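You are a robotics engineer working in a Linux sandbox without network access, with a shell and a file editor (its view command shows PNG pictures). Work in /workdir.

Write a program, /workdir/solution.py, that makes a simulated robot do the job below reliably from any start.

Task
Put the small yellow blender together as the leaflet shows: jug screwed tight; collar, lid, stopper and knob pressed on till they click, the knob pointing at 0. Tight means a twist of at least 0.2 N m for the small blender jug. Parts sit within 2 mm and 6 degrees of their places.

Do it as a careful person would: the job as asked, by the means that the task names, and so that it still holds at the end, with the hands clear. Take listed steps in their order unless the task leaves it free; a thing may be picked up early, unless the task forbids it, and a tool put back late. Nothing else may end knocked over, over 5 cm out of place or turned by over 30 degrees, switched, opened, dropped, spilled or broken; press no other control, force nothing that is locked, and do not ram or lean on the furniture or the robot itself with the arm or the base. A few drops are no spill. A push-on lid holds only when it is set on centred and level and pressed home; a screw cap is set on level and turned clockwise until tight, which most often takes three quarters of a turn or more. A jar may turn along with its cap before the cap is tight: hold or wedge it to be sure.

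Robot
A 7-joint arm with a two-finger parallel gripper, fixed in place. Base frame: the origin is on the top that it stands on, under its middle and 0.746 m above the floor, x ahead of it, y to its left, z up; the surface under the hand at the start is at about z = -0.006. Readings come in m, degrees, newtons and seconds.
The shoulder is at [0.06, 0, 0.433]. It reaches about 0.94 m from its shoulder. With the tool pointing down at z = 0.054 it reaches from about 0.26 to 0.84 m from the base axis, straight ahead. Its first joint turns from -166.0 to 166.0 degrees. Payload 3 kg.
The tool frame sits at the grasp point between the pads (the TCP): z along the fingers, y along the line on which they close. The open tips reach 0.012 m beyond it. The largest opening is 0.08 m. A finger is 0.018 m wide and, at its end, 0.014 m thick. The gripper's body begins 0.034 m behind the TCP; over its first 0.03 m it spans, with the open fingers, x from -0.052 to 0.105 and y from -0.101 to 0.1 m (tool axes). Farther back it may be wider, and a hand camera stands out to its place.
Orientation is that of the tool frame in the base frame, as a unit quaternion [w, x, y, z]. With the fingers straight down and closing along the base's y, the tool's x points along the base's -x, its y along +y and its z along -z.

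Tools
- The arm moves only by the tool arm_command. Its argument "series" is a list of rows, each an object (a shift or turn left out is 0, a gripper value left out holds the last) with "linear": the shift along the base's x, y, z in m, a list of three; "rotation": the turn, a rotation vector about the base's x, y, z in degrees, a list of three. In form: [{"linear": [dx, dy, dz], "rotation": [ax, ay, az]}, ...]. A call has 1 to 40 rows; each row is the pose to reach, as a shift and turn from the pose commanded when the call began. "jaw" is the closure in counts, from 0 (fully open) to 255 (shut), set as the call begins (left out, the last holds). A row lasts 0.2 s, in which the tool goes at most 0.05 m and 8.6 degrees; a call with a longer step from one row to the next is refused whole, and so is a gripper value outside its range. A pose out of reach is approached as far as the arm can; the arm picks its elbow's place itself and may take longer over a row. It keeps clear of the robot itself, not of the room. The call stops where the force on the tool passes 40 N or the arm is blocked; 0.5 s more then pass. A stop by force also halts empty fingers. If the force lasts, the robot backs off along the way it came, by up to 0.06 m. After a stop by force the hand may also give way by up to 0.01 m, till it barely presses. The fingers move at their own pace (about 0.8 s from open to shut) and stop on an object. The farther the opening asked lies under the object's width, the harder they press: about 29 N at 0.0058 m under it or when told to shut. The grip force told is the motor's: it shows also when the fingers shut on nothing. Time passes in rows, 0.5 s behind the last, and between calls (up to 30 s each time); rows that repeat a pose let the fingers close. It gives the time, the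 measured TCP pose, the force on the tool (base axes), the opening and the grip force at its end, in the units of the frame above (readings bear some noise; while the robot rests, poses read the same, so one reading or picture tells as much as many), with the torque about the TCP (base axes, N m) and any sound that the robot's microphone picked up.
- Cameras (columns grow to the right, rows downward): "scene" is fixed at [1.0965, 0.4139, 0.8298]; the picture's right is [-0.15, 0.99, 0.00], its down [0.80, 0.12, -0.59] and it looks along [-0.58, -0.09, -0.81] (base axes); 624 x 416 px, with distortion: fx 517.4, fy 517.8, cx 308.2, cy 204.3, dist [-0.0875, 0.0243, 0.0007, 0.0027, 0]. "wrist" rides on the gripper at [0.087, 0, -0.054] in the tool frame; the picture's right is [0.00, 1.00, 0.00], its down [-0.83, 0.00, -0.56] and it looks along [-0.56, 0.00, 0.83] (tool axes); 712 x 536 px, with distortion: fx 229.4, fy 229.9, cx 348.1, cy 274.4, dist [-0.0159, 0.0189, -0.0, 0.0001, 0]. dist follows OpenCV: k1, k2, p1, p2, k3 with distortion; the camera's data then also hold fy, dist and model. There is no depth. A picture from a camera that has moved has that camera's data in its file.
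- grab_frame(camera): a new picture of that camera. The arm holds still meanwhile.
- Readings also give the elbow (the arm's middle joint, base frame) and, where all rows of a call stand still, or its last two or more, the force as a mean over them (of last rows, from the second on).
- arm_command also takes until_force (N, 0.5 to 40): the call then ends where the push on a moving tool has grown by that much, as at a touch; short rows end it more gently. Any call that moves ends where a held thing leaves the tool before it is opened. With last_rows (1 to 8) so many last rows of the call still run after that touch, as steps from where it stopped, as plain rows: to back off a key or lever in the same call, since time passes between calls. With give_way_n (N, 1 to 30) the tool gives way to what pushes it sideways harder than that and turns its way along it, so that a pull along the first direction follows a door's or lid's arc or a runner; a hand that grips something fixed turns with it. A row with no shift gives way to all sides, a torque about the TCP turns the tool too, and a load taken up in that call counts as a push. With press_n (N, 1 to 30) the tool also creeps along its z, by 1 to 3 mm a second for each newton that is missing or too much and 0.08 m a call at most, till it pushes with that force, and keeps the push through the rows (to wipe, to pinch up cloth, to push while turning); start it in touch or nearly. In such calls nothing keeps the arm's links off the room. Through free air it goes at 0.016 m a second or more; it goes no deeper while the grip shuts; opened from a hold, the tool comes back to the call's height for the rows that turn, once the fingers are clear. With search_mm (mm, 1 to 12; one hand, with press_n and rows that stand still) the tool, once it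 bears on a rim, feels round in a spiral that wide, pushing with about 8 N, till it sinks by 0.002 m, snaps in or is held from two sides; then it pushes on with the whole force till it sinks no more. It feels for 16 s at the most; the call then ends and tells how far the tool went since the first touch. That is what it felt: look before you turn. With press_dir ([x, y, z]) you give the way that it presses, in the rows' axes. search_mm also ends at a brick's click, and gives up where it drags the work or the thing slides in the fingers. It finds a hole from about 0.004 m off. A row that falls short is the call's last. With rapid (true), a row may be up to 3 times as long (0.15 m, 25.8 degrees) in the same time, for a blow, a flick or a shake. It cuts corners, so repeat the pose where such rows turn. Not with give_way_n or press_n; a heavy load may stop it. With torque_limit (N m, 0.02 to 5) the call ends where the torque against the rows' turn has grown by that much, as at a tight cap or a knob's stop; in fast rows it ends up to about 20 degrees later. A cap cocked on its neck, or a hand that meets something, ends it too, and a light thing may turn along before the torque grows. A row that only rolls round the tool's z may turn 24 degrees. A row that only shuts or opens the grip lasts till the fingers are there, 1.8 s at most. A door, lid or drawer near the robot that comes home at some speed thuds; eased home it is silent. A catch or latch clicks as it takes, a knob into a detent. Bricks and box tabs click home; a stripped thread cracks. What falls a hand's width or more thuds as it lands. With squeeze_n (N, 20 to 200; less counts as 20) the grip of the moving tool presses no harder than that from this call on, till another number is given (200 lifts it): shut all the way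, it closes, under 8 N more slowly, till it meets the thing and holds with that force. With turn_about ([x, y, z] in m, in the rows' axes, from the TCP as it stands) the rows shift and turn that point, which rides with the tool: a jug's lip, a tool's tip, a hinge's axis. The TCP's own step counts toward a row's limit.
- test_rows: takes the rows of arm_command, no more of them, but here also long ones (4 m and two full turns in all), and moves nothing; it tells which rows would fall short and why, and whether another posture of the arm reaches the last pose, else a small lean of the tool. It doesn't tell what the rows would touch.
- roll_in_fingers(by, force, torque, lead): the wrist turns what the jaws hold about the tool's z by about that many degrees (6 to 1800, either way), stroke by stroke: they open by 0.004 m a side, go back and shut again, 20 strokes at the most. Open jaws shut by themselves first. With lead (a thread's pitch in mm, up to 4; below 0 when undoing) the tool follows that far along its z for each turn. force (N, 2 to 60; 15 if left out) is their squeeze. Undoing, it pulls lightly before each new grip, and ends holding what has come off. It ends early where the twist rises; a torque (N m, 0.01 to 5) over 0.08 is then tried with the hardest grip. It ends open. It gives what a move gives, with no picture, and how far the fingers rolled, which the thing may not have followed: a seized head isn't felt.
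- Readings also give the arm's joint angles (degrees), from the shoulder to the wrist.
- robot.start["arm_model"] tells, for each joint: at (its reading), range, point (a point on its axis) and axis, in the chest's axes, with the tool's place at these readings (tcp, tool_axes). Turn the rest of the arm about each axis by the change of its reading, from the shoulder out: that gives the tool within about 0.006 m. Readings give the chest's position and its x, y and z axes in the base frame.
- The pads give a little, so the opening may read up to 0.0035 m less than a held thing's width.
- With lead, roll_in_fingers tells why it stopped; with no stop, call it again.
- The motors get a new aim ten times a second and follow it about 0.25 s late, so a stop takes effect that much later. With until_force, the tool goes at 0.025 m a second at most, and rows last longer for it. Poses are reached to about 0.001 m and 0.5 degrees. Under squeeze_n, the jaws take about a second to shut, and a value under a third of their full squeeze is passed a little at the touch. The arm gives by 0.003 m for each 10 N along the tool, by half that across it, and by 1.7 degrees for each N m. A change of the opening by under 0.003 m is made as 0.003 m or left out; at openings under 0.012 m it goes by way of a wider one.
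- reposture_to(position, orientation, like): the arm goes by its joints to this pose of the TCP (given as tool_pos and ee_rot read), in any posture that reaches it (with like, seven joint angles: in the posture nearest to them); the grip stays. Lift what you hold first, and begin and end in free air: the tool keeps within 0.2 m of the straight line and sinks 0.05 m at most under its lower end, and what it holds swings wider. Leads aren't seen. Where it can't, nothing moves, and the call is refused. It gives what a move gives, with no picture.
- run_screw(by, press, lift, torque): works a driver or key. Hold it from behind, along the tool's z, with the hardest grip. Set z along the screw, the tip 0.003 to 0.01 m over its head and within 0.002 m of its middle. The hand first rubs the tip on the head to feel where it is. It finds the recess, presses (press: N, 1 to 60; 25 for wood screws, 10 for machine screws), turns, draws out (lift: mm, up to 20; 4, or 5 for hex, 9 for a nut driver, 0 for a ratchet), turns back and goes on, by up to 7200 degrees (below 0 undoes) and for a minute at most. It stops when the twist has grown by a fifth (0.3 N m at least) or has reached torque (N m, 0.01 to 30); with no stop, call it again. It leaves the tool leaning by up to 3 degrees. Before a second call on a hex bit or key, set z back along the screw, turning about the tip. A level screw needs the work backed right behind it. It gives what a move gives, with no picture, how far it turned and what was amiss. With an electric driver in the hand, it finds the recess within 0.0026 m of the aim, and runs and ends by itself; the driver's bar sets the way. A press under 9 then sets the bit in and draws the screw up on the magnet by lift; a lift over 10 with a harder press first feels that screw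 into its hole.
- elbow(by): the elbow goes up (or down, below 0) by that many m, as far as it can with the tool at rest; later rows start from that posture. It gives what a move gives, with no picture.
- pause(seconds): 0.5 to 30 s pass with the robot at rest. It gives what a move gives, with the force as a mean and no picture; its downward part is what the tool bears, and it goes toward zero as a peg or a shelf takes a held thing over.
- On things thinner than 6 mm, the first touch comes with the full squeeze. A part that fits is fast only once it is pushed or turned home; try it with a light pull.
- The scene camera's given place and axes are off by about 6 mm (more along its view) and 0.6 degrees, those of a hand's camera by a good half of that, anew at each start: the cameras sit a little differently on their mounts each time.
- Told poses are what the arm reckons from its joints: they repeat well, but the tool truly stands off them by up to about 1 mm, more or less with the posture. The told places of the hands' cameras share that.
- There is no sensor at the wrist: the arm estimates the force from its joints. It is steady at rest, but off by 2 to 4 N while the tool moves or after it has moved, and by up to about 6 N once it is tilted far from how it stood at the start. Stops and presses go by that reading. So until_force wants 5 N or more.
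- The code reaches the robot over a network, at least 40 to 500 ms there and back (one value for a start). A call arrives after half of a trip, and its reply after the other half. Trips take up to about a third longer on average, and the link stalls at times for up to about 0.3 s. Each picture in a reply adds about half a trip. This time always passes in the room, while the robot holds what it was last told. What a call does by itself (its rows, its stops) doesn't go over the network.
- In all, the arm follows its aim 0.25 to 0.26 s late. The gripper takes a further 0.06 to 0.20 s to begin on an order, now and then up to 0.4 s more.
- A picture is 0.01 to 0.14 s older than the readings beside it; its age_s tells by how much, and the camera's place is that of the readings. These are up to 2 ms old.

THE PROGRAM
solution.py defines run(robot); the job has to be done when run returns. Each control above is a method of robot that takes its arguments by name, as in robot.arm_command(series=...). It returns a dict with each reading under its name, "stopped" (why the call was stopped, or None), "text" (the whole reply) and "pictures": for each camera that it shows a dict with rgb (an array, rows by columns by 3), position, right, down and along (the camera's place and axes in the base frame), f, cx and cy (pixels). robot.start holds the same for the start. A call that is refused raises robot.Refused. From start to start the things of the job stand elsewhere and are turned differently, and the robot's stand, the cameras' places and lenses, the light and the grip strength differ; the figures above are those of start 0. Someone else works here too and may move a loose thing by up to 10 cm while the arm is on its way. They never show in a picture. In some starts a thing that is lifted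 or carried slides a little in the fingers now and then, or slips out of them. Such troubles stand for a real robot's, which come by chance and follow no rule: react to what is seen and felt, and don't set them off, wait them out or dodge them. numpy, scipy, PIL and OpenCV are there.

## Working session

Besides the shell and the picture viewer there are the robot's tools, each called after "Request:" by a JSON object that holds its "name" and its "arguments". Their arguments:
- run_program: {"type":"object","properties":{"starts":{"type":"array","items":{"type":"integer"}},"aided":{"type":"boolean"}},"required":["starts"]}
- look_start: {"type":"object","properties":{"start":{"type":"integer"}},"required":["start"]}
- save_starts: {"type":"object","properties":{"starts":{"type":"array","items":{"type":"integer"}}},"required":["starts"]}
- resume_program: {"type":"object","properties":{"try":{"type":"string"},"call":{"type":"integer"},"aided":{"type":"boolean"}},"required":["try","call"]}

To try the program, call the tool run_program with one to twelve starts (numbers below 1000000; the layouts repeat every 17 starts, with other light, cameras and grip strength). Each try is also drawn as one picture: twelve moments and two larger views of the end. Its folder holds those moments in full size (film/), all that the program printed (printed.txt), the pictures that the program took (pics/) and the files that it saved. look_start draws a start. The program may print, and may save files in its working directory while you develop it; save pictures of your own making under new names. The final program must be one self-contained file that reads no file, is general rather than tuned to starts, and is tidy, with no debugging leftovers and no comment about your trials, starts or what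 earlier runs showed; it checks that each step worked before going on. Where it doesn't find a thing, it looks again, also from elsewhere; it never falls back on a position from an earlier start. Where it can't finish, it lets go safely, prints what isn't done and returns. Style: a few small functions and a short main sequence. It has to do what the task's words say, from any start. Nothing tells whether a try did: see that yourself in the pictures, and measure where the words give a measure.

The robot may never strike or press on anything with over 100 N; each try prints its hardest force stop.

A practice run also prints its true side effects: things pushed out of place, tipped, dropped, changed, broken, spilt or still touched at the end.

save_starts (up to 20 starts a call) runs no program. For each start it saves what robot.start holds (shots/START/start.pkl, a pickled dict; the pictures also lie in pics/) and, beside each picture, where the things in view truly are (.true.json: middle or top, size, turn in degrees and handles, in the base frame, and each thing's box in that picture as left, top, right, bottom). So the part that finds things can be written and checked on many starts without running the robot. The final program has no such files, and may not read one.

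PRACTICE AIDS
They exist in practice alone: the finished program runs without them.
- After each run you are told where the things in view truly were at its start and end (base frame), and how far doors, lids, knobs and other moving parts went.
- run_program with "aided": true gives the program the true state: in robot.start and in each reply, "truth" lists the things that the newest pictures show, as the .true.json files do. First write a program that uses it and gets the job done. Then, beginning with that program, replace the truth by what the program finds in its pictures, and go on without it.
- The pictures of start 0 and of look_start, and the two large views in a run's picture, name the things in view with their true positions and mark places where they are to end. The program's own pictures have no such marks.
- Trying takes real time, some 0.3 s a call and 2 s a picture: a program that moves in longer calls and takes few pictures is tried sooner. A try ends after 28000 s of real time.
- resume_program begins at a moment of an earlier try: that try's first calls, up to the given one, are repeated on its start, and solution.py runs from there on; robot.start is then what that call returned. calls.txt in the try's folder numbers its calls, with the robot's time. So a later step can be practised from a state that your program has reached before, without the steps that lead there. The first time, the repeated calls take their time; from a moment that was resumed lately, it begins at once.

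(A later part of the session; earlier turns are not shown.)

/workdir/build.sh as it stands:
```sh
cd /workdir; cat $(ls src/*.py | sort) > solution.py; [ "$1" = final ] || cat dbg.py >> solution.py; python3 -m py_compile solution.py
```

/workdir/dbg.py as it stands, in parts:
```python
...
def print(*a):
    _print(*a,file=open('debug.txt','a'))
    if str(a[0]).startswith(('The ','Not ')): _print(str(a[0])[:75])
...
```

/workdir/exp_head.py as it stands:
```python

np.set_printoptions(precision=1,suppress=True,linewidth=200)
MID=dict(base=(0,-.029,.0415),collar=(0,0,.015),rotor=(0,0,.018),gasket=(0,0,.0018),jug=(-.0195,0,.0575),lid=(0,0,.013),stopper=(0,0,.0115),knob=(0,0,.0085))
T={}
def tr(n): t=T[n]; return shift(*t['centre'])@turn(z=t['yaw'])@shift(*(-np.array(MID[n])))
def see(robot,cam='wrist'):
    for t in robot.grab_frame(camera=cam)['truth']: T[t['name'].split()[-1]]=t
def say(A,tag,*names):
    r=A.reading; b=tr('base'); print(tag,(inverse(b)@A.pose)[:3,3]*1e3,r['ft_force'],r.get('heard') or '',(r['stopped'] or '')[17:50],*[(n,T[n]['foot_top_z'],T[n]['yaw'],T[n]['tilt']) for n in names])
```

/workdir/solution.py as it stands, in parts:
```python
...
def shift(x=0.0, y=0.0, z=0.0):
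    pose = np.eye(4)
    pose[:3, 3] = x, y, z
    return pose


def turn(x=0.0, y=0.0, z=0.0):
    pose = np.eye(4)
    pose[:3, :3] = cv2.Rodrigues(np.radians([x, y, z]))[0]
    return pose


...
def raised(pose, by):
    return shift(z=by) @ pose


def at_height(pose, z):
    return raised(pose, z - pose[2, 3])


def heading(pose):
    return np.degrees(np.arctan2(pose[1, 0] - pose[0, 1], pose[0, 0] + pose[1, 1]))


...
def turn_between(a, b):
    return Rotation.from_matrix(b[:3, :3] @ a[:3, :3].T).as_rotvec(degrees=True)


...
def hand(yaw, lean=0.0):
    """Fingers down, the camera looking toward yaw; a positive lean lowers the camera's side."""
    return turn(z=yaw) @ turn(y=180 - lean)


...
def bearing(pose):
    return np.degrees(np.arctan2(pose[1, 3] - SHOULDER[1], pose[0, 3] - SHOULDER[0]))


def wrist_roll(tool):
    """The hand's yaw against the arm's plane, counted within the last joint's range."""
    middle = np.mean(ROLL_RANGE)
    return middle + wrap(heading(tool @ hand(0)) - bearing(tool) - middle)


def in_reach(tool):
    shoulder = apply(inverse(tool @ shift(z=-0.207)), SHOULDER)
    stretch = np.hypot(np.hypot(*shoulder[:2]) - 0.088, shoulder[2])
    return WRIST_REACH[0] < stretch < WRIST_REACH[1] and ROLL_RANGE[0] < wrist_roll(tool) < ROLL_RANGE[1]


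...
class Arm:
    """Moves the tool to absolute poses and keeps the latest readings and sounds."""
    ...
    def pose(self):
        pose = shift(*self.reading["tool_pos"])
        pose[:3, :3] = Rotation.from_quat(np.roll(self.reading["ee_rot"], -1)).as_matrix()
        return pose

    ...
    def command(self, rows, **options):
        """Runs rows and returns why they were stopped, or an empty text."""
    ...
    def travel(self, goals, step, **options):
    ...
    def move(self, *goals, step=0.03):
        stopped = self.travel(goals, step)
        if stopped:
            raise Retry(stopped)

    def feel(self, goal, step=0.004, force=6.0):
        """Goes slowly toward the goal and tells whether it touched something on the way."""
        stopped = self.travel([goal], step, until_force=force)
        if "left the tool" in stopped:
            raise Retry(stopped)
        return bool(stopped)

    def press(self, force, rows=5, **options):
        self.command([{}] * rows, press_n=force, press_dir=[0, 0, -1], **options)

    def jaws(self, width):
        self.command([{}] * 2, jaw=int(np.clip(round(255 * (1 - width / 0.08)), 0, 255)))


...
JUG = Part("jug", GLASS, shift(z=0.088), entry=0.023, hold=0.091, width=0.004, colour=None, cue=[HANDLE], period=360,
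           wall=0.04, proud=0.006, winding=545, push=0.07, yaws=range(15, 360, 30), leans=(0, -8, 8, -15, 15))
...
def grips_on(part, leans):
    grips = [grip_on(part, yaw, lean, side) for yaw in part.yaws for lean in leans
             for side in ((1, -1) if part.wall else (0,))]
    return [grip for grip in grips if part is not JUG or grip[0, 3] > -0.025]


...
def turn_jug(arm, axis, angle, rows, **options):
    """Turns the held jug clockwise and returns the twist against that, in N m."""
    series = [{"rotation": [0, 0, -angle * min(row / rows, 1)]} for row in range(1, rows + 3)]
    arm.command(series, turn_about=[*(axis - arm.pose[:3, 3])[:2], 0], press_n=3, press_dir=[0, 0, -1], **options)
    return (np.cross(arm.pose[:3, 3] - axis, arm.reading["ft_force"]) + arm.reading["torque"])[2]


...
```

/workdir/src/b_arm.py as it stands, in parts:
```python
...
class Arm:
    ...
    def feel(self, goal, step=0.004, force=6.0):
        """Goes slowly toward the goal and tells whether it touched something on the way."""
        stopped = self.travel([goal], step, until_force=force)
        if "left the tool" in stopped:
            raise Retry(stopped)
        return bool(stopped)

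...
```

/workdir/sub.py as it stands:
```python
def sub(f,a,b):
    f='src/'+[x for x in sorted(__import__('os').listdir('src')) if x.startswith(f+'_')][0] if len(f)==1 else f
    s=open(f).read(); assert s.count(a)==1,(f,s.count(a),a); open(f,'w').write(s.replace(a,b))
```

Request:
{"name": "resume_program", "arguments": {"try": "020_start6", "call": 173, "aided": true}}

```text
start 6: the program ran to its end; ended at 397 s after 35 calls; force stops 0; side effects: mini lid is still touched; picture: runs/023_start6/film.png
truly, at the start (base frame, m): yellow motor base middle [0.53, 0.189, 0.045], turned 30.0 degrees; steel rotor middle [0.354, -0.007, 0.023], turned 30.0 degrees; rubber gasket middle [0.337, 0.122, 0.013], turned 30.0 degrees; screw collar middle [0.441, 0.043, 0.019], turned 42.0 degrees; small blender jug middle [0.664, 0.298, 0.061], turned 50.0 degrees; small jug lid middle [0.802, 0.357, 0.017], turned 30.0 degrees; white stopper middle [0.794, 0.232, 0.015], turned 30.0 degrees; speed knob middle [0.708, 0.181, 0.012], turned 80.0 degrees; blue drying board middle [0.54, 0.171, 0.003], turned 30.0 degrees; small blender leaflet middle [0.395, 0.418, 0.126], turned 26.0 degrees
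truly, at the end (base frame, m): yellow motor base middle [0.53, 0.19, 0.045], turned 30.0 degrees; steel rotor middle [0.516, 0.214, 0.096], turned 29.0 degrees; rubber gasket middle [0.516, 0.214, 0.09], turned 29.0 degrees; screw collar middle [0.516, 0.215, 0.091], turned 28.0 degrees; small blender jug middle [0.498, 0.204, 0.149], turned 33.0 degrees; small jug lid middle [0.516, 0.215, 0.212], turned 30.0 degrees; white stopper middle [0.794, 0.232, 0.015], turned 30.0 degrees; speed knob middle [0.708, 0.181, 0.012], turned 80.0 degrees; blue drying board middle [0.54, 0.171, 0.003], turned 30.0 degrees; small blender leaflet middle [0.395, 0.418, 0.126], turned 26.0 degrees
up [  0.2   1.  252.3] [-1.0, -1.7, -1.1]  
start [  0.2   1.  252.2] [-0.9, -1.8, -1.0]   ('lid', [0.199, 0.225], 30.0, 0) ('jug', [0.092, 0.207], 32.0, 0)
0.0434 [  0.4  -0.3 220.8] [0.2, -1.7, -1.5]  
lift 0.001 [  0.5  -0.1 223.6] [0.6, -0.6, -3.5]  
 down [  0.4  -0.1 222.2] [0.0, -0.5, -2.8]  
 press [  1.3  -0.2 220.9] [-3.4, -3.3, 14.3]  
 press [  1.8  -0.7 221. ] [-6.3, -4.5, 25.0]  
 ease [  0.8  -0.  220.6] [-2.3, -3.6, 18.5]  
lift 0.002 [  0.6   0.1 220.6] [0.8, -2.1, 12.8]  
 down [  0.7   0.  220.6] [-0.7, -3.2, 18.3]  
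 press [  0.6   0.1 220.6] [0.8, -2.6, 13.0]  
 press [  0.8  -0.  220.5] [-2.9, -4.5, 24.1]  
 ease [  0.8   0.1 220.5] [-0.6, -3.7, 17.6]  
lift 0.003 [  0.8   0.1 220.5] [2.2, -2.8, 9.7]  
 down [  0.8   0.1 220.5] [-0.5, -4.1, 18.2]  
 press [  0.8   0.1 220.5] [1.0, -3.2, 12.6]  
 press [  0.8   0.1 220.5] [-0.7, -3.9, 25.0]  
 ease [  0.7  -0.1 220.5] [0.0, -1.4, 17.9]  
lift 0.005 [  0.3   0.1 220.5] [2.3, -1.1, 5.3]  
 down [  0.6  -0.  220.5] [-1.9, -2.5, 18.3]  
 press [  0.4  -0.  220.5] [0.4, -1.3, 13.1]  
 press [  0.5  -0.1 220.5] [-2.5, -1.5, 25.5]  
 ease [  0.4  -0.  220.5] [0.3, 0.0, 17.7]  
lift 0.008 [ -0.7  -0.1 220.9] [3.7, 1.9, -2.2]  
 down [  0.1  -0.3 220.5] [-2.0, -1.0, 19.1]  
 press [  0.1  -0.3 220.5] [-0.5, 0.2, 12.8]  
 press [  0.1  -0.3 220.5] [-2.9, 0.0, 25.5]  
 ease [  0.2  -0.3 220.5] [-2.5, -0.2, 18.1]  
test [  0.   -0.4 220.5] [-0.8, 0.7, 12.9]  
open [  0.2  -0.2 220.6] [0.7, -0.1, -0.2]
```

```bash
cd /workdir && python3 - <<'E'
from sub import sub
sub('b','''        if self.reading["stopped"] or "press_n" in options:
            self.aim, self.free_moves = self.pose, 0
''','''        if self.reading["stopped"] or "press_n" in options:
            push = 0 if self.reading["stopped"] else options["press_n"]
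            self.aim, self.free_moves = raised(self.pose, -GIVE * push), 0
''')
sub('b','WRIST_REACH = (0.205, 0.713)\n','WRIST_REACH = (0.205, 0.713)\nGIVE = 0.0003  # m per N along the tool\n')
E
cat > exp.py <<'E'
def run(robot):
    A=Arm(robot); A.free_moves=0; see(robot); see(robot,'scene')
    A.move(raised(A.aim,.025),step=.01); A.jaws(.06); see(robot)
    t=tr('lid')@shift(z=.0275)@turn(z=heading(A.aim@hand(0))-heading(tr('lid')))@hand(0)
    A.feel(t); A.jaws(0); say(A,A.opening)
    for d,a in ((.001,3),(.004,3),(.007,3),(.010,3),(.014,3),(.02,3)):
        t1=t@turn(z=-a); c=A.clicks
        A.travel([raised(t1,d)],.001); say(A,'lift %g'%d)
        A.travel([t1],.001); say(A,' down')
        A.press(25); say(A,' press')
        A.travel([t1],.001)
        if A.clicks>c: break
    A.travel([raised(t1,.002)],.001); say(A,'test'); A.travel([t1],.001)
    A.jaws(.06); say(A,'open')
E
bash build.sh final; cat exp_head.py exp.py >> solution.py
```

```text
(no output)
```

Request:
{"name": "resume_program", "arguments": {"try": "020_start6", "call": 173, "aided": true}}

```text
start 6: the program ran to its end; ended at 414 s after 34 calls; force stops 0; side effects: none; picture: runs/024_start6/film.png
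truly, at the start (base frame, m): yellow motor base middle [0.53, 0.189, 0.045], turned 30.0 degrees; steel rotor middle [0.354, -0.007, 0.023], turned 30.0 degrees; rubber gasket middle [0.337, 0.122, 0.013], turned 30.0 degrees; screw collar middle [0.441, 0.043, 0.019], turned 42.0 degrees; small blender jug middle [0.664, 0.298, 0.061], turned 50.0 degrees; small jug lid middle [0.802, 0.357, 0.017], turned 30.0 degrees; white stopper middle [0.794, 0.232, 0.015], turned 30.0 degrees; speed knob middle [0.708, 0.181, 0.012], turned 80.0 degrees; blue drying board middle [0.54, 0.171, 0.003], turned 30.0 degrees; small blender leaflet middle [0.395, 0.418, 0.126], turned 26.0 degrees
truly, at the end (base frame, m): yellow motor base middle [0.53, 0.19, 0.045], turned 30.0 degrees; steel rotor middle [0.515, 0.214, 0.096], turned 30.0 degrees; rubber gasket middle [0.515, 0.214, 0.09], turned 30.0 degrees; screw collar middle [0.516, 0.214, 0.091], turned 30.0 degrees; small blender jug middle [0.499, 0.202, 0.149], turned 34.0 degrees; small jug lid middle [0.516, 0.214, 0.212], turned 32.0 degrees; white stopper middle [0.794, 0.232, 0.015], turned 30.0 degrees; speed knob middle [0.708, 0.181, 0.012], turned 80.0 degrees; blue drying board middle [0.54, 0.171, 0.003], turned 30.0 degrees; small blender leaflet middle [0.395, 0.418, 0.126], turned 26.0 degrees
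0.0432 [  0.6  -0.8 223.2] [0.1, -1.6, -1.0]  
lift 0.001 [ -0.1  -0.8 223.2] [-0.3, -0.9, -3.9]  
 down [  0.   -0.7 223.2] [-0.6, -0.1, -1.6]  
 press [  2.1  -0.8 221.9] [-5.9, -4.0, 24.4]  
lift 0.004 [ -1.3  -0.3 223.5] [1.0, -0.4, -3.2]  
 down [ -0.3  -0.4 222.9] [0.3, -0.4, 4.3]  
 press [  0.4  -0.1 221.1] [-4.8, -5.0, 25.9]  
lift 0.007 [ -1.8  -0.5 225.7] [-0.2, -0.3, -4.2]  
 down [ -0.3  -0.7 222.5] [0.4, 0.0, 2.8]  
 press [  1.3  -0.1 221.4] [-6.6, -1.5, 26.3]  
lift 0.01 [ -2.3  -0.1 228.4] [-0.6, 0.7, -3.9]  
 down [  0.   -1.  222.9] [-1.8, 1.6, -3.8]  
 press [  3.5  -0.4 221.7] [-2.0, -1.3, 25.7]  
lift 0.014 [ -2.8  -1.1 233.1] [0.3, -0.7, -5.5]  
 down [  0.7   0.2 222.5] [0.0, -0.8, -4.3]  
 press [  3.3   0.1 221.4] [-1.7, -2.0, 21.2]  
lift 0.02 [ -2.4  -0.4 239.5] [1.3, -0.3, -5.2]  
 down [  0.1  -0.8 222.8] [-1.2, -1.1, -4.2]  
 press [  2.2  -0.2 221.2] [-5.0, -3.1, 21.4]  
test [ -1.6  -0.5 221.7] [0.6, 0.4, -3.8]  
open [ -1.3  -0.4 221.6] [0.9, -0.7, -1.4]
```

```bash
cd /workdir && cat > exp.py <<'E'
def run(robot):
    A=Arm(robot); see(robot); see(robot,'scene')
    A.move(raised(A.aim,.025),step=.01); A.jaws(.024); see(robot)
    jug=tr('jug'); t=min((jug@g for g in grips_on(JUG,[0])),key=lambda p:np.linalg.norm(turn_between(p,A.aim)))
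    A.move(raised(t,.05)); A.feel(t)
    for k in range(4):
        A.jaws(0); say(A,'grip'); c=A.clicks
        for d in (.001,.002,.003,.005,.007):
            A.travel([raised(t,d)],.001); say(A,' lift %g'%d)
            if A.clicks<c: break
        if k%2: A.travel([raised(t,.009)],.001)
        A.travel([t],.001); say(A,' down')
        A.jaws(.024); see(robot); say(A,' open','jug')
        if A.clicks<c:
            A.jaws(0); A.press(10); say(A,' press'); A.jaws(.024); see(robot); say(A,' open','jug'); A.travel([t],.001)
E
bash build.sh final; cat exp_head.py exp.py >> solution.py
```

```text
(no output)
```

Request:
{"name": "resume_program", "arguments": {"try": "020_start6", "call": 144, "aided": true}}

```text
start 6: the program ran to its end; ended at 349 s after 50 calls; force stops 0; side effects: none; picture: runs/025_start6/film.png
truly, at the start (base frame, m): yellow motor base middle [0.53, 0.189, 0.045], turned 30.0 degrees; steel rotor middle [0.354, -0.007, 0.023], turned 30.0 degrees; rubber gasket middle [0.337, 0.122, 0.013], turned 30.0 degrees; screw collar middle [0.441, 0.043, 0.019], turned 42.0 degrees; small blender jug middle [0.664, 0.298, 0.061], turned 50.0 degrees; small jug lid middle [0.802, 0.357, 0.017], turned 30.0 degrees; white stopper middle [0.794, 0.232, 0.015], turned 30.0 degrees; speed knob middle [0.708, 0.181, 0.012], turned 80.0 degrees; blue drying board middle [0.54, 0.171, 0.003], turned 30.0 degrees; small blender leaflet middle [0.395, 0.418, 0.126], turned 26.0 degrees
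truly, at the end (base frame, m): yellow motor base middle [0.53, 0.19, 0.045], turned 30.0 degrees; steel rotor middle [0.516, 0.214, 0.097], turned 32.0 degrees; rubber gasket middle [0.516, 0.214, 0.091], turned 33.0 degrees; screw collar middle [0.516, 0.215, 0.092], turned 31.0 degrees; small blender jug middle [0.499, 0.203, 0.15], turned 36.0 degrees; small jug lid middle [0.802, 0.357, 0.017], turned 30.0 degrees; white stopper middle [0.794, 0.232, 0.015], turned 30.0 degrees; speed knob middle [0.708, 0.181, 0.012], turned 80.0 degrees; blue drying board middle [0.54, 0.171, 0.003], turned 30.0 degrees; small blender leaflet middle [0.395, 0.418, 0.126], turned 26.0 degrees
grip [ 39.4  -9.7 191.5] [3.9, 0.9, -0.7]  
 lift 0.001 [ 38.6  -9.5 191.9] [4.2, 0.0, -1.4]  
 lift 0.002 [ 38.6  -9.6 191.9] [2.6, 0.2, -4.9]  
 lift 0.003 [ 38.6  -9.5 191.9] [2.2, 0.0, -5.4]  
 lift 0.005 [ 38.   -9.6 192. ] [0.4, -0.7, -10.2]  
 lift 0.007 [ 38.5  -9.4 197.2] [0.0, -2.0, -4.6] pop 
 down [ 38.8  -9.5 192.8] [1.7, -0.1, 2.3]  
 open [ 38.8  -9.5 192.8] [1.2, -0.4, -2.3]   ('jug', [0.093, 0.208], 33.0, 0)
 press [ 40.5  -9.1 191.6] [0.2, -1.1, 10.8]  
 open [ 40.1  -8.8 192.3] [-0.1, -1.4, -1.8]   ('jug', [0.093, 0.208], 33.0, 0)
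grip [ 36.8  -9.5 188.6] [1.9, 0.5, -1.3]  
 lift 0.001 [ 36.3  -9.7 189.2] [2.3, 1.4, -2.2]  
 lift 0.002 [ 36.5  -9.6 189.3] [1.7, 0.5, -3.2]  
 lift 0.003 [ 36.4  -9.6 190.9] [0.6, -0.8, -4.4]  
 lift 0.005 [ 36.7  -9.5 192.3] [0.4, -2.0, -5.5]  
 lift 0.007 [ 36.6  -9.5 194.7] [-0.7, -1.5, -6.1]  
 down [ 36.5  -9.8 189.1] [2.4, 2.0, -1.7]  
 open [ 36.5  -9.6 188.9] [0.4, -0.8, -0.9]   ('jug', [0.093, 0.208], 35.0, 0)
grip [ 37.   -9.5 189.2] [1.8, 1.3, -1.1]  
 lift 0.001 [ 36.3  -9.5 189.6] [2.0, 1.0, -2.0]  
 lift 0.002 [ 36.3  -9.5 189.7] [0.8, 0.1, -3.3]  
 lift 0.003 [ 36.5  -9.2 190.3] [0.6, -0.5, -4.2]  
 lift 0.005 [ 36.5  -9.  192.2] [0.4, -0.9, -4.9]  
 lift 0.007 [ 36.5  -9.  195.1] [0.4, 0.7, -4.4]  
 down [ 36.9  -9.4 189. ] [1.2, 0.1, 0.3]  
 open [ 36.5  -9.6 188.4] [0.1, -0.8, -1.8]   ('jug', [0.093, 0.208], 36.0, 0)
grip [ 36.7  -9.6 188.6] [2.1, 0.4, -1.8]  
 lift 0.001 [ 36.4  -9.6 188.8] [1.4, -0.8, -2.1]  
 lift 0.002 [ 36.4  -9.5 189. ] [0.3, -1.1, -3.8]  
 lift 0.003 [ 36.4  -9.4 189.7] [0.0, -1.4, -4.0]  
 lift 0.005 [ 36.4  -9.4 192.6] [0.8, -1.1, -4.6]  
 lift 0.007 [ 36.7  -9.1 194.4] [0.3, 0.1, -4.5]  
 down [ 37.   -9.9 188.5] [0.3, -0.5, -0.7]  
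 open [ 36.1 -10.  188.4] [-0.5, -0.7, -1.2]   ('jug', [0.093, 0.208], 36.0, 0)
```

```bash
cd /workdir && cat > exp.py <<'E'
def run(robot):
    A=Arm(robot); see(robot); see(robot,'scene')
    A.move(raised(A.aim,.025),step=.01); A.jaws(.024); see(robot)
    jug=tr('jug'); t=min((jug@g for g in grips_on(JUG,[0])),key=lambda p:np.linalg.norm(turn_between(p,A.aim)))
    top=shift(*jug[:3,3])@shift(z=.115+.0123)@hand(heading(t@hand(0)))
    for k in range(3):
        A.jaws(.024); A.move(raised(t,.05)); A.feel(t); A.jaws(0)
        A.travel([raised(t,.008)],.001); say(A,'lift')
        A.travel([t],.001); A.jaws(.024); say(A,' open'); A.move(raised(t,.05),raised(top,.02)); A.jaws(.07); A.feel(raised(top,-.004),.002); say(A,' touch')
        for f in (8,14,22,30): A.press(f); say(A,' press')
        for i in range(4): A.travel([raised(A.aim,.003)],.001); say(A,' ease')
        A.move(raised(top,.03)); see(robot); say(A,' up','jug')
E
bash build.sh final; cat exp_head.py exp.py >> solution.py
```

```text
(no output)
```

Request:
{"name": "resume_program", "arguments": {"try": "020_start6", "call": 144, "aided": true}}

```text
start 6: the program ran to its end; ended at 387 s after 65 calls; force stops 2, the hardest at 40 N; side effects: none; picture: runs/026_start6/film.png
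truly, at the start (base frame, m): yellow motor base middle [0.53, 0.189, 0.045], turned 30.0 degrees; steel rotor middle [0.354, -0.007, 0.023], turned 30.0 degrees; rubber gasket middle [0.337, 0.122, 0.013], turned 30.0 degrees; screw collar middle [0.441, 0.043, 0.019], turned 42.0 degrees; small blender jug middle [0.664, 0.298, 0.061], turned 50.0 degrees; small jug lid middle [0.802, 0.357, 0.017], turned 30.0 degrees; white stopper middle [0.794, 0.232, 0.015], turned 30.0 degrees; speed knob middle [0.708, 0.181, 0.012], turned 80.0 degrees; blue drying board middle [0.54, 0.171, 0.003], turned 30.0 degrees; small blender leaflet middle [0.395, 0.418, 0.126], turned 26.0 degrees
truly, at the end (base frame, m): yellow motor base middle [0.53, 0.19, 0.045], turned 30.0 degrees; steel rotor middle [0.516, 0.215, 0.096], turned 32.0 degrees; rubber gasket middle [0.516, 0.214, 0.09], turned 33.0 degrees; screw collar middle [0.516, 0.215, 0.091], turned 31.0 degrees; small blender jug middle [0.5, 0.203, 0.149], turned 35.0 degrees; small jug lid middle [0.802, 0.358, 0.017], turned 30.0 degrees; white stopper middle [0.794, 0.232, 0.015], turned 30.0 degrees; speed knob middle [0.708, 0.181, 0.012], turned 80.0 degrees; blue drying board middle [0.541, 0.171, 0.003], turned 30.0 degrees; small blender leaflet middle [0.395, 0.418, 0.126], turned 26.0 degrees
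lift [ 38.7  -9.4 199.8] [-0.3, -1.4, -3.7] pop 
 open [ 38.3  -9.1 193.3] [-1.0, -0.7, -1.2]  
 touch [ -1.6  -0.7 216.7] [-1.2, -2.8, -0.9]  : the force on the tool changed b
 press [ -1.1  -1.  216.4] [-2.0, -1.9, 7.9]  
 press [ -0.3  -0.7 216.1] [-2.7, -3.2, 16.1]  
 press [ -0.4  -0.3 215.4] [-0.7, -1.8, 3.5]   the force on the tool passed its
 press [  0.1  -0.3 215.2] [-8.8, -5.6, 30.2]  
 ease [  0.2  -0.3 215.3] [-6.7, -4.6, 22.9]  
 ease [  0.1  -0.3 215.3] [-4.2, -3.9, 15.1]  
 ease [ -0.1  -0.3 215.4] [-1.9, -2.4, 7.5]  
 ease [ -0.2  -0.2 215.4] [0.3, -0.9, -0.6]  
 up [ -1.5  -0.6 242. ] [1.0, -0.5, -2.0]   ('jug', [0.092, 0.207], 33.0, 0)
lift [ 38.3  -9.7 199.9] [0.1, -1.4, -5.3]  
 open [ 38.4  -8.8 191.9] [-0.4, -0.9, -1.4]  
 touch [ -0.8  -0.5 216.6] [0.3, -1.3, 0.0]  : the force on the tool changed b
 press [ -0.8  -0.6 216.4] [0.3, -1.0, 8.2]  
 press [ -0.3  -0.2 216.3] [-0.6, -1.8, 13.3]  
 press [ -0.   -0.7 215. ] [-2.0, -2.7, 21.1]  
 press [  0.   -0.7 215. ] [-5.3, -3.7, 31.1]  
 ease [  0.   -0.7 215. ] [-3.0, -3.0, 23.4]  
 ease [ -0.1  -0.6 215.1] [-0.2, -1.9, 15.9]  
 ease [ -0.3  -0.5 215.1] [1.9, -0.8, 8.2]  
 ease [ -1.   -0.7 215.5] [2.3, 0.3, 0.8]  
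 up [ -2.6   0.3 241.6] [0.0, -1.6, -0.5]   ('jug', [0.092, 0.207], 34.0, 0)
lift [ 38.6  -9.  199.5] [-0.8, -0.6, -5.0]  
 open [ 38.8  -8.7 191.4] [0.9, -1.0, -2.1]  
 touch [ -0.6  -0.2 216.5] [0.5, -1.8, -1.2]  : the force on the tool changed b
 press [ -0.3  -0.5 216.3] [0.0, -1.6, 7.4]  
 press [  0.3  -0.1 216.3] [-1.0, -2.8, 13.1]  
 press [  1.   -0.3 215.4] [1.0, -1.2, -1.2]   the force on the tool passed its
 press [  1.5  -0.4 215.2] [-8.0, -5.2, 31.0]  
 ease [  1.6  -0.2 215.2] [-7.5, -4.9, 24.5]  
 ease [  1.2  -0.3 215.2] [-3.8, -2.1, 15.6]  
 ease [  1.3  -0.2 215.2] [-3.3, -2.5, 9.1]  
 ease [  1.2  -0.1 215.2] [-0.7, -1.3, 1.6]  
 up [ -2.2   0.2 241.9] [0.2, 0.8, -1.4]   ('jug', [0.092, 0.207], 35.0, 0)
```

```bash
cd /workdir && cat > exp.py <<'E'
def run(robot):
    A=Arm(robot); see(robot); see(robot,'scene')
    A.move(raised(A.aim,.025),step=.01); A.jaws(.07); see(robot)
    jug=tr('jug'); top=shift(*jug[:3,3])@shift(z=.115+.0123)@hand(heading(A.aim@hand(0)))
    rad=turn(z=bearing(top))[:3,0]; tan=turn(z=bearing(top))[:3,1]
    def s(tag):
        r=A.reading; F=np.array(r['ft_force']); d=(A.pose-top)[:3,3]*1e3
        print(tag,np.array([d@rad,d@tan,d[2]]),np.array([F@rad,F@tan,F[2]]),r.get('heard') or '')
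    for k,f,d in ((.2,28,tan),(.2,10,tan),(.25,20,-rad)):
        A.move(raised(top,.015)); A.feel(raised(top,-.004),.002); s('touch'); c=A.clicks
        for g in (f/2,f): A.command([{}]*5,press_n=g,press_dir=list(-k*rad-[0,0,1])); s(' press')
        for i in range(6):
            if A.clicks<c: break
            A.command([{'linear':list(d*.0005)}]*2); s('  side')
        A.move(raised(A.aim,.035),step=.01); s(' up')
E
bash build.sh final; cat exp_head.py exp.py >> solution.py; grep -B1 -A6 "t 279.2" runs/020_start6/debug.txt
```

```text
  touch h 215.3 short 4.0 [0.24 0.5 ]
    heard pop t 279.2 rows 5 ['press_n']
  press 14  h 214.9 [-3.4, -1.1, 12.1] 
  press 22  h 214.7 [-6.2, -1.8, 20.4] 
  press 30  h 214.7 [-8.9, -3.4, 30.2] 
  press 30  h 214.7 [-8.9, -3.5, 30.0] 
    heard snap t 285.2 rows 4 []
   proud -0.6 1 1
```

Request:
{"name": "resume_program", "arguments": {"try": "020_start6", "call": 144, "aided": true}}

```text
start 6: the program ran to its end; ended at 330 s after 38 calls; force stops 0; side effects: none; picture: runs/027_start6/film.png
truly, at the start (base frame, m): yellow motor base middle [0.53, 0.189, 0.045], turned 30.0 degrees; steel rotor middle [0.354, -0.007, 0.023], turned 30.0 degrees; rubber gasket middle [0.337, 0.122, 0.013], turned 30.0 degrees; screw collar middle [0.441, 0.043, 0.019], turned 42.0 degrees; small blender jug middle [0.664, 0.298, 0.061], turned 50.0 degrees; small jug lid middle [0.802, 0.357, 0.017], turned 30.0 degrees; white stopper middle [0.794, 0.232, 0.015], turned 30.0 degrees; speed knob middle [0.708, 0.181, 0.012], turned 80.0 degrees; blue drying board middle [0.54, 0.171, 0.003], turned 30.0 degrees; small blender leaflet middle [0.395, 0.418, 0.126], turned 26.0 degrees
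truly, at the end (base frame, m): yellow motor base middle [0.53, 0.19, 0.045], turned 30.0 degrees; steel rotor middle [0.517, 0.214, 0.097], turned 29.0 degrees; rubber gasket middle [0.516, 0.214, 0.091], turned 30.0 degrees; screw collar middle [0.516, 0.215, 0.092], turned 29.0 degrees; small blender jug middle [0.499, 0.204, 0.15], turned 33.0 degrees; small jug lid middle [0.802, 0.358, 0.017], turned 30.0 degrees; white stopper middle [0.794, 0.232, 0.015], turned 30.0 degrees; speed knob middle [0.708, 0.181, 0.012], turned 80.0 degrees; blue drying board middle [0.54, 0.171, 0.003], turned 30.0 degrees; small blender leaflet middle [0.395, 0.418, 0.126], turned 26.0 degrees
touch [0.6 0.4 0.1] [-0.1 -0.6 -0.6] 
 press [0.7 0.3 0. ] [-2.1 -0.1 13. ] 
 press [ 0.7  0.5 -0.2] [-3.7 -0.8 29.1] 
  side [ 0.8  0.5 -0.2] [-3.7 -1.1 29.1] 
  side [ 0.7  0.6 -0.2] [-3.4 -2.9 29.1] 
  side [ 0.7  0.6 -0.2] [-3.5 -2.7 29.3] 
  side [ 0.7  0.8 -0.2] [-2.5 -5.5 28.9] 
  side [ 0.7  0.8 -0.2] [-2.3 -5.4 29.2] 
  side [ 0.7  0.7 -0.2] [-4.2 -6.6 29.4] pop
 up [-2.2  3.1 21.7] [ 0.1 -0.6 -0.8] 
touch [0.  0.2 0.1] [-1.1 -0.4 -0.2] 
 press [0.  0.2 0. ] [-1.1 -0.   5.8] 
 press [-0.   0.3 -0.1] [-1.9 -1.9 10.8] 
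  side [-0.   0.3 -0.1] [-1.7 -2.1 10.5] 
  side [-0.   0.3 -0.1] [-1.9 -2.  10.6] 
  side [ 0.6  0.8 -0.1] [-2.5 -4.4 11.3] 
  side [ 0.6  0.8 -0.1] [-2.5 -4.4 11.3] 
  side [0.7 1.7 0.1] [-1.6 -5.8 11.3] 
  side [0.7 1.8 0.1] [-1.7 -5.7 11.2] 
 up [-0.7  4.2 29.3] [-0.9 -0.6 -1. ] 
touch [ 0.1 -0.6  0.2] [-1.2 -0.9 -0.8] 
 press [ 0.  -0.6  0. ] [-0.6 -1.8 10.4] 
 press [ 0.1 -0.6 -0.1] [-2.  -1.  19.8] 
  side [-0.  -0.7 -0.1] [ 0.3 -0.4 18.6] 
  side [-0.  -0.7 -0.1] [ 0.3 -0.4 19. ] 
  side [-0.4 -0.5  0. ] [ 2.5 -1.3 20.3] 
  side [-0.5 -0.5  0. ] [ 2.1 -1.3 17.8] 
  side [-0.5 -0.5  0. ] [ 2.  -1.3 17.9] 
  side [-1.3 -0.3  0.2] [ 4.  -0.8 19.8] 
 up [-5.9 -0.4 25.4] [-0.4 -1.9 -1.6]
```

```bash
cd /workdir && for f in runs/020*/debug.txt runs/01[679]*/printed.txt; do echo -n "${f:5:11}: "; grep -E "heard|^\[" $f | sed -E "s/^\[[0-9]+ #[0-9]+\] ([A-Z]+).*/\1/; s/ +heard //; s/ t ([0-9]+)\.[0-9] rows [0-9]+ /@\1/; s/'//g; s/press_n, torque_limit/turn/; s/until_force/feel/;s/press_n/p/" | grep -v -E "ROTOR|GASKET" | tr '\n' ' '; echo; done; grep -h -i -E "snap|pop" runs/0{0,1}[0-5]*/printed.txt | cut -c1-140 | head -20
```

```text
020_start0/: COLLAR snap@89[p] thud@114[] JUG pop@247[turn] snap@257[jaw] LID snap@397[p] STOPPER snap@444[p] KNOB 
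020_start1/: COLLAR COLLAR snap@95[p] JUG pop@188[feel] snap@189[jaw] pop@212[turn] snap@221[jaw] LID snap@342[p] STOPPER snap@383[p] KNOB 
020_start2/: COLLAR snap@112[p] JUG pop@252[turn] snap@263[jaw] 
020_start3/: COLLAR snap@108[p] JUG pop@205[feel] snap@206[jaw] LID snap@379[p] STOPPER snap@422[p] KNOB 
020_start4/: COLLAR snap@92[p] JUG pop@202[feel] snap@204[jaw] pop@228[turn] snap@239[jaw] pop@267[turn] snap@285[jaw] LID pop, snap@405[p] 
020_start5/: COLLAR COLLAR snap@148[p] JUG pop@290[turn] snap@300[jaw] pop@326[turn] snap@344[jaw] pop@360[p] snap@367[] LID snap@448[p] STOPPER snap@492[p] KNOB 
020_start6/: COLLAR snap@77[p] JUG pop@211[turn] snap@221[jaw] pop@247[turn] snap@263[jaw] pop@279[p] snap@285[] LID snap, pop@345[p] 
020_start7/: COLLAR snap@97[p] JUG pop@216[jaw] snap@231[jaw] pop@260[turn] snap@270[jaw] pop@286[p] snap@293[] LID 
016_start1/: COLLAR JUG 
016_start11: COLLAR JUG 
016_start12: COLLAR JUG 
016_start4/: COLLAR JUG 
017_start0/: COLLAR snap@86[p] JUG pop@193[feel] snap@205[jaw] pop@220[jaw] snap@240[jaw] LID 
017_start1/: COLLAR snap@88[p] JUG pop@180[turn] snap@187[jaw] pop@201[jaw] snap@218[jaw] LID 
017_start7/: COLLAR COLLAR snap@106[p] JUG pop@201[feel] 
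019_start0/: COLLAR snap@87[p] JUG pop@224[turn] snap@234[jaw] LID snap@373[p] STOPPER snap@420[p] KNOB 
019_start11: COLLAR snap@78[p] JUG pop@174[feel] snap@175[jaw] pop@201[turn] snap@204[jaw] pop@230[turn] snap@246[jaw] LID snap@332[p] STOPPER thud@354[] STOPPER snap, pop@395[p, search_mm] 
019_start7/: COLLAR snap@97[p] JUG pop@199[feel] snap@200[jaw] pop@219[turn] snap@227[jaw] LID thud@350[] pop@382[feel] 
touch 107.7 [0.4126, 0.3569, 0.201] F [0.0, 1.0, -1.4] T [-0.14, 0.04, 0.05] o 0.0035 29.2 stopped in row 18: the force on the tool changed 
press 223.8 [0.4478, 0.3357, 0.2276] F [-5.4, -1.8, 19.3] T [0.0, 0.06, 0.14] o 0.0431 29.0  {'heard': 'snap'}
press 306.2 [0.5101, 0.2714, 0.0595] F [-8.3, -3.6, 26.3] T [-0.12, 0.26, 0.11] o 0.0273 29.2  {'heard': 'snap'}
   pressed 12 59.2 h 114.3 [-0.9, -4.5, 10.4] 0.0398 0.1 ['snap']
```

```bash
cd /workdir && cat > exp.py <<'E'
def run(robot):
    A=Arm(robot); see(robot); see(robot,'scene')
    A.move(raised(A.aim,.025),step=.01); A.jaws(.07); see(robot)
    jug=tr('jug'); top=shift(*jug[:3,3])@shift(z=.115+.0123)@hand(heading(A.aim@hand(0)))
    rad=turn(z=bearing(top))[:3,0]; tan=turn(z=bearing(top))[:3,1]
    def s(tag):
        r=A.reading; F=np.array(r['ft_force']); d=(A.pose-top)[:3,3]*1e3
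        print(tag,np.array([d@rad,d@tan,d[2]]),np.array([F@rad,F@tan,F[2]]),r.get('heard') or '')
    for k,f,d in ((.2,14,rad),(.2,14,tan),(.2,14,-rad),(.2,14,rad),(.2,14,rad)):
        A.move(raised(top,.015)); A.feel(raised(top,-.004),.002); s('touch'); c=A.clicks
        A.command([{}]*5,press_n=f,press_dir=list(-k*rad-[0,0,1])); s(' press')
        for i in range(6):
            if A.clicks<c: break
            A.command([{'linear':list(d*.0007)}]*2)
        s('  side')
        A.move(raised(A.aim,.025),step=.01); s(' up')
E
bash build.sh final; cat exp_head.py exp.py >> solution.py; grep -B3 LID runs/020_start3/debug.txt; grep -E " (29|3[01])[0-9]\." runs/020_start3/calls.txt | tr '\n' ';'
```

```text
  press 14  h 215.3 [-2.7, 0.7, 13.4] 
   proud -0.0 1 1
  inspect 0.81 [-0.   -0.    3.28] base [ 2.    0.62 -2.48] TRUE [-1.  -0.6  0.   3. ] 0
[337 #36] LID yaw -6 lean 0 open 0.0353 F 4 dz 0.1
141 290.5 s arm_command;142 292.5 s arm_command;143 295.4 s arm_command;144 297.0 s arm_command;145 298.4 s arm_command;146 301.7 s arm_command;147 301.8 s grab_frame;148 307.2 s arm_command;149 307.3 s grab_frame;150 308.9 s arm_command;151 311.8 s arm_command;152 311.9 s grab_frame;153 316.3 s arm_command;
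```

Request:
{"name": "resume_program", "arguments": {"try": "020_start3", "call": 145, "aided": true}}

```text
start 3: the program ran to its end; ended at 362 s after 55 calls; force stops 0; side effects: none; picture: runs/028_start3/film.png
truly, at the start (base frame, m): yellow motor base middle [0.478, 0.31, 0.044], turned 40.0 degrees; steel rotor middle [0.339, 0.087, 0.022], turned 40.0 degrees; rubber gasket middle [0.3, 0.211, 0.011], turned 40.0 degrees; screw collar middle [0.415, 0.151, 0.018], turned 52.0 degrees; small blender jug middle [0.591, 0.441, 0.06], turned 60.0 degrees; small jug lid middle [0.717, 0.523, 0.016], turned 40.0 degrees; white stopper middle [0.731, 0.398, 0.014], turned 40.0 degrees; speed knob middle [0.654, 0.333, 0.011], turned 90.0 degrees; blue drying board middle [0.491, 0.294, 0.002], turned 40.0 degrees; small blender leaflet middle [0.264, 0.499, 0.125], turned 35.0 degrees
truly, at the end (base frame, m): yellow motor base middle [0.478, 0.311, 0.044], turned 38.0 degrees; steel rotor middle [0.46, 0.335, 0.095], turned 35.0 degrees; rubber gasket middle [0.461, 0.334, 0.088], turned 34.0 degrees; screw collar middle [0.46, 0.334, 0.09], turned 36.0 degrees; small blender jug middle [0.445, 0.321, 0.148], turned 41.0 degrees; small jug lid middle [0.717, 0.523, 0.016], turned 40.0 degrees; white stopper middle [0.731, 0.398, 0.014], turned 40.0 degrees; speed knob middle [0.654, 0.333, 0.011], turned 90.0 degrees; blue drying board middle [0.491, 0.294, 0.002], turned 40.0 degrees; small blender leaflet middle [0.264, 0.499, 0.125], turned 35.0 degrees
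touch [ 0.6  0.6 -0.5] [1.  1.2 1.7] 
 press [ 0.8  0.5 -0.6] [-0.1  1.5 14.7] 
  side [ 2.8  0.4 -0.4] [-7.   0.8 14.7] 
 up [ 3.8  0.5 19.1] [ 0.1 -1.4 -0.8] 
touch [-0.4 -0.4 -0.5] [ 0.9 -0.8  0.8] 
 press [-0.2 -0.4 -0.6] [-1.5 -1.6 14.2] 
  side [-0.1  0.4 -0.5] [-0.8 -9.2 14.5] 
 up [-2.2  3.7 18. ] [-0.  -1.3 -0.9] 
touch [ 0.3  0.5 -0.5] [-1.7 -1.4  1.4] 
 press [ 0.5  0.4 -0.6] [-3.  -1.3 14.6] 
  side [-0.9  0.5 -0.4] [ 5.  -1.5 14.2] 
 up [-5.1 -0.3 17.6] [-1.2  0.4 -0.7] 
touch [ 0.6  0.1 -0.3] [ 0.4 -1.4  0.6] 
 press [ 0.8  0.2 -0.4] [-2.  -2.5 14.1] 
  side [ 1.8  0.2 -0.7] [-8.6 -2.8 18.1] 
 up [ 3.   0.8 17.3] [ 0.3 -1.7 -1.2] 
touch [-0.3 -0.4 -0.5] [-1.2 -2.1  1.4] 
 press [-0.  -0.3 -0.6] [-3.5 -3.3 14.9] 
  side [ 1.2 -0.4 -0.3] [-10.3  -2.6  16.9] 
 up [ 2.6 -0.6 17.9] [-0.8 -0.6  0.8]
```

```bash
cd /workdir && cat > exp.py <<'E'
def run(robot):
    A=Arm(robot); see(robot); see(robot,'scene')
    A.move(raised(A.aim,.025),step=.01); A.jaws(.024); see(robot)
    jug=tr('jug'); t=min((jug@g for g in grips_on(JUG,[0])),key=lambda p:np.linalg.norm(turn_between(p,A.aim)))
    top=shift(*jug[:3,3])@shift(z=.115+.0123)@hand(heading(t@hand(0))); rad=turn(z=bearing(top))[:3,0]
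    for k in range(4):
        A.jaws(.024); A.move(raised(t,.05)); A.feel(t); A.jaws(0); c=A.clicks
        for i in range(12):
            if A.clicks<c or A.pose[2,3]>t[2,3]+.003: break
            F=A.reading['ft_force']; A.travel([raised(A.aim,.001)],.001)
        say(A,'lift %s'%F)
        A.travel([t],.001); say(A,' down'); A.jaws(.024); say(A,' open'); A.move(raised(t,.05),raised(top,.02)); A.jaws(.07); A.feel(raised(top,-.004),.002); say(A,' touch')
        for f in (15,28): A.command([{}]*5,press_n=f,press_dir=list(-.2*rad-[0,0,1])); say(A,' press')
        A.move(raised(top,.03)); see(robot); say(A,' up','jug')
        if A.clicks<c: break
E
bash build.sh final; cat exp_head.py exp.py >> solution.py
```

```text
(no output)
```

Request:
{"name": "resume_program", "arguments": {"try": "020_start3", "call": 145, "aided": true}}

```text
start 3: the program ran to its end; ended at 331 s after 25 calls; force stops 0; side effects: none; picture: runs/029_start3/film.png
truly, at the start (base frame, m): yellow motor base middle [0.478, 0.31, 0.044], turned 40.0 degrees; steel rotor middle [0.339, 0.087, 0.022], turned 40.0 degrees; rubber gasket middle [0.3, 0.211, 0.011], turned 40.0 degrees; screw collar middle [0.415, 0.151, 0.018], turned 52.0 degrees; small blender jug middle [0.591, 0.441, 0.06], turned 60.0 degrees; small jug lid middle [0.717, 0.523, 0.016], turned 40.0 degrees; white stopper middle [0.731, 0.398, 0.014], turned 40.0 degrees; speed knob middle [0.654, 0.333, 0.011], turned 90.0 degrees; blue drying board middle [0.491, 0.294, 0.002], turned 40.0 degrees; small blender leaflet middle [0.264, 0.499, 0.125], turned 35.0 degrees
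truly, at the end (base frame, m): yellow motor base middle [0.483, 0.314, 0.044], turned 38.0 degrees; steel rotor middle [0.464, 0.338, 0.095], turned 39.0 degrees; rubber gasket middle [0.465, 0.337, 0.088], turned 36.0 degrees; screw collar middle [0.464, 0.337, 0.09], turned 37.0 degrees; small blender jug middle [0.449, 0.323, 0.148], turned 43.0 degrees; small jug lid middle [0.717, 0.523, 0.016], turned 40.0 degrees; white stopper middle [0.731, 0.398, 0.014], turned 40.0 degrees; speed knob middle [0.654, 0.333, 0.011], turned 90.0 degrees; blue drying board middle [0.491, 0.294, 0.002], turned 40.0 degrees; small blender leaflet middle [0.264, 0.499, 0.125], turned 35.0 degrees
lift [-0.1, -0.3, -15.9] [ 40.5  -8.6 201. ] [3.0, 1.3, 0.2] pop 
 down [ 40.3  -9.2 194.1] [2.4, 3.2, 0.9]  
 open [ 38.7  -8.5 191.1] [-0.8, -0.6, 0.2]  
 touch [  0.2  -0.2 216.1] [-0.6, -0.9, 2.1]  : the force on the tool changed b
 press [ -0.7  -0.8 214.7] [-1.5, -1.3, 15.4]  
 press [ -0.6  -0.7 214.6] [-2.5, -3.7, 29.3]  
 up [-10.    0.5 241.4] [0.4, -0.5, -1.2]   ('jug', [0.09, 0.205], 43.0, 0)
```

```bash
cd /workdir && tail -2 runs/029_start3/calls.txt; cat > exp.py <<'E'
def run(robot):
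    A=Arm(robot); see(robot); see(robot,'scene'); B=tr('base'); A.jaws(0)
    d=B@turn(z=48)   # x of d points inward
    t=d@shift(-.0282,0,.105)@hand(0,68)@shift(.009,0,-.0123)
    print(in_reach(t),wrist_roll(t))
    back=t@shift(z=-.04)
    A.move(raised(A.aim,.03),at_height(d@shift(-.14,0,0)@hand(0),.27),raised(back@shift(z=-.04),.1),back); see(robot); say(A,'near')
    print(A.feel(t@shift(z=.005),.002)); say(A,'touch'); see(robot); see(robot,'scene')
    for f in (8,16,24,30):
        A.command([{}]*5,press_n=f,press_dir=list(.55*d[:3,0]-[0,0,1])); say(A,' press')
    A.move(back,step=.01); say(A,'back'); see(robot); say(A,'end','collar','base')
E
bash build.sh final; cat exp_head.py exp.py >> solution.py
```

```text
169 331.3 s arm_command
170 331.4 s grab_frame
```

Request:
{"name": "resume_program", "arguments": {"try": "029_start3", "call": 169, "aided": true}}

```text
start 3: the program ran to its end; ended at 352 s after 14 calls; force stops 0; side effects: none; picture: runs/030_start3/film.png
truly, at the start (base frame, m): yellow motor base middle [0.478, 0.31, 0.044], turned 40.0 degrees; steel rotor middle [0.339, 0.087, 0.022], turned 40.0 degrees; rubber gasket middle [0.3, 0.211, 0.011], turned 40.0 degrees; screw collar middle [0.415, 0.151, 0.018], turned 52.0 degrees; small blender jug middle [0.591, 0.441, 0.06], turned 60.0 degrees; small jug lid middle [0.717, 0.523, 0.016], turned 40.0 degrees; white stopper middle [0.731, 0.398, 0.014], turned 40.0 degrees; speed knob middle [0.654, 0.333, 0.011], turned 90.0 degrees; blue drying board middle [0.491, 0.294, 0.002], turned 40.0 degrees; small blender leaflet middle [0.264, 0.499, 0.125], turned 35.0 degrees
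truly, at the end (base frame, m): yellow motor base middle [0.483, 0.314, 0.044], turned 38.0 degrees; steel rotor middle [0.465, 0.338, 0.096], turned 38.0 degrees; rubber gasket middle [0.466, 0.337, 0.09], turned 35.0 degrees; screw collar middle [0.465, 0.337, 0.091], turned 36.0 degrees; small blender jug middle [0.449, 0.324, 0.149], turned 41.0 degrees; small jug lid middle [0.717, 0.523, 0.016], turned 40.0 degrees; white stopper middle [0.731, 0.398, 0.014], turned 40.0 degrees; speed knob middle [0.654, 0.333, 0.011], turned 90.0 degrees; blue drying board middle [0.491, 0.294, 0.002], turned 40.0 degrees; small blender leaflet middle [0.264, 0.499, 0.125], turned 35.0 degrees
True 49.83217413864952
near [-52.6 -59.5 116.1] [0.7, -0.4, 0.8]  
True
touch [-28.2 -31.7 101.5] [1.9, -1.2, 1.1]  : the force on the tool changed b
 press [-28.3 -32.5  98.6] [1.1, -5.2, 3.6]  
 press [-25.9 -31.5  95.6] [-1.3, -10.7, 14.3]  
 press [-25.8 -31.3  95.6] [-0.9, -12.6, 19.9]  
 press [-24.7 -31.8  95.5] [-2.4, -15.8, 25.3]  
back [-52.3 -53.6 117. ] [0.3, -2.3, -0.9]  
end [-52.3 -53.6 117. ] [0.3, -2.3, -0.9]   ('collar', [0.076, 0.106], 36.0, 0) ('base', [0.003, 0.086], 38.0, 0)
```

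```bash
cd /workdir && cat > exp.py <<'E'
def run(robot):
    A=Arm(robot); A.free_moves=0; see(robot); see(robot,'scene')
    A.move(raised(A.aim,.025),step=.01); say(A,'up'); A.jaws(.06); see(robot)
    t=tr('lid')@shift(z=.0275)@turn(z=heading(A.aim@hand(0))-heading(tr('lid')))@hand(0)
    A.feel(t); A.jaws(0); say(A,A.opening)
    for i in range(5):
        A.travel([raised(A.aim,.001)],.001); say(A,'pull')
    see(robot,'scene'); say(A,'','lid','jug')
    A.travel([t],.001); say(A,'down'); A.press(20); say(A,'press')
    for a in (10,30,60,-90,-10):
        tw=turn_jug(A,t[:3,3],-a,int(abs(a)/5)); say(A,'turn %d %.2f'%(a,tw)); A.press(20); say(A,' press'); A.press(2); A.jaws(.06); see(robot); see(robot,'scene'); say(A,' open','lid','jug'); A.jaws(0)
    A.jaws(.06)
E
bash build.sh final; cat exp_head.py exp.py >> solution.py
```

```text
(no output)
```

Request:
{"name": "resume_program", "arguments": {"try": "020_start4", "call": 177, "aided": true}}

```text
start 4: the program ran to its end; ended at 485 s after 51 calls; force stops 0; side effects: none; picture: runs/031_start4/film.png
truly, at the start (base frame, m): yellow motor base middle [0.46, 0.324, 0.045], turned 42.0 degrees; steel rotor middle [0.33, 0.095, 0.023], turned 42.0 degrees; rubber gasket middle [0.286, 0.218, 0.013], turned 42.0 degrees; screw collar middle [0.404, 0.163, 0.019], turned 54.0 degrees; small blender jug middle [0.567, 0.459, 0.061], turned 62.0 degrees; small jug lid middle [0.69, 0.547, 0.017], turned 42.0 degrees; white stopper middle [0.709, 0.422, 0.015], turned 42.0 degrees; speed knob middle [0.635, 0.354, 0.012], turned 92.0 degrees; small blender leaflet middle [0.178, 0.491, 0.126], turned 25.0 degrees
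truly, at the end (base frame, m): yellow motor base middle [0.46, 0.324, 0.045], turned 42.0 degrees; steel rotor middle [0.44, 0.347, 0.096], turned 42.0 degrees; rubber gasket middle [0.44, 0.347, 0.09], turned 44.0 degrees; screw collar middle [0.44, 0.346, 0.091], turned 41.0 degrees; small blender jug middle [0.426, 0.331, 0.149], turned 45.0 degrees; small jug lid middle [0.44, 0.346, 0.212], turned 42.0 degrees; white stopper middle [0.709, 0.422, 0.015], turned 42.0 degrees; speed knob middle [0.635, 0.354, 0.012], turned 92.0 degrees; blue drying board middle [0.474, 0.309, 0.003], turned 42.0 degrees; small blender leaflet middle [0.178, 0.491, 0.126], turned 25.0 degrees
up [  0.5  -0.5 252.8] [-0.8, 0.8, -0.7]  
0.043 [ -0.5   0.3 223.4] [-0.1, 0.6, -0.4]  
pull [ -0.6   0.5 224.9] [-0.4, 1.0, -3.1]  
pull [ -0.6   0.6 225.9] [-0.1, 1.1, -4.1]  
pull [ -0.6   0.6 226.5] [0.4, 1.1, -3.9]  
pull [ -0.6   0.6 227.6] [0.2, 1.0, -4.1]  
pull [ -0.6   0.6 228.7] [-0.1, 0.8, -4.1]  
 [ -0.6   0.6 228.7] [-0.1, 0.8, -4.1]   ('lid', [0.204, 0.23], 42.0, 0) ('jug', [0.097, 0.212], 44.0, 0)
down [ -0.4   0.4 224.7] [-0.4, 0.2, -2.0]  
press [  0.7   0.1 223.4] [-5.6, -4.4, 20.2]  
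turn 10 -0.19 [ -0.1  -0.3 223.3] [-0.5, -1.8, 3.2]  
 press [  0.5  -0.2 223.4] [-4.6, -5.2, 20.1]  
 open [ -0.5   0.4 221.2] [0.4, -0.5, -1.4]   ('lid', [0.199, 0.225], 52.0, 0) ('jug', [0.092, 0.207], 52.0, 0)
turn 30 -0.35 [ -0.8   0.1 221.5] [0.6, -0.7, 2.3]  
 press [  0.5  -0.3 221.4] [-2.9, -4.0, 18.3]  
 open [ -0.6   0.5 221.3] [-0.3, -0.1, 2.8]   ('lid', [0.199, 0.225], 81.0, 0) ('jug', [0.092, 0.207], 79.0, 0)
turn 60 -0.15 [ -1.1   0.7 222.6] [0.8, 0.5, 2.7]  
 press [ -0.4   1.1 222.4] [-1.6, -2.4, 20.5]  
 open [ -1.7   0.7 222.2] [-0.2, 0.7, 1.1]   ('lid', [0.2, 0.226], 141.0, 0) ('jug', [0.093, 0.208], 139.0, 0)
turn -90 0.04 [  0.2   0.4 221.4] [0.7, 1.7, 3.8]  
 press [  1.4   0.  221. ] [-0.9, -2.3, 21.8]  
 open [  0.    0.5 221.2] [-1.1, 0.8, -1.5]   ('lid', [0.199, 0.225], 51.0, 0) ('jug', [0.092, 0.207], 51.0, 0)
turn -10 -0.07 [  0.5  -0.2 221. ] [0.7, -1.1, 2.5]  
 press [  1.2   0.1 221. ] [-2.2, -5.2, 19.2]  
 open [  0.7   0.1 220.9] [0.7, -0.8, 2.1]   ('lid', [0.199, 0.225], 41.0, 0) ('jug', [0.092, 0.207], 44.0, 0)
```

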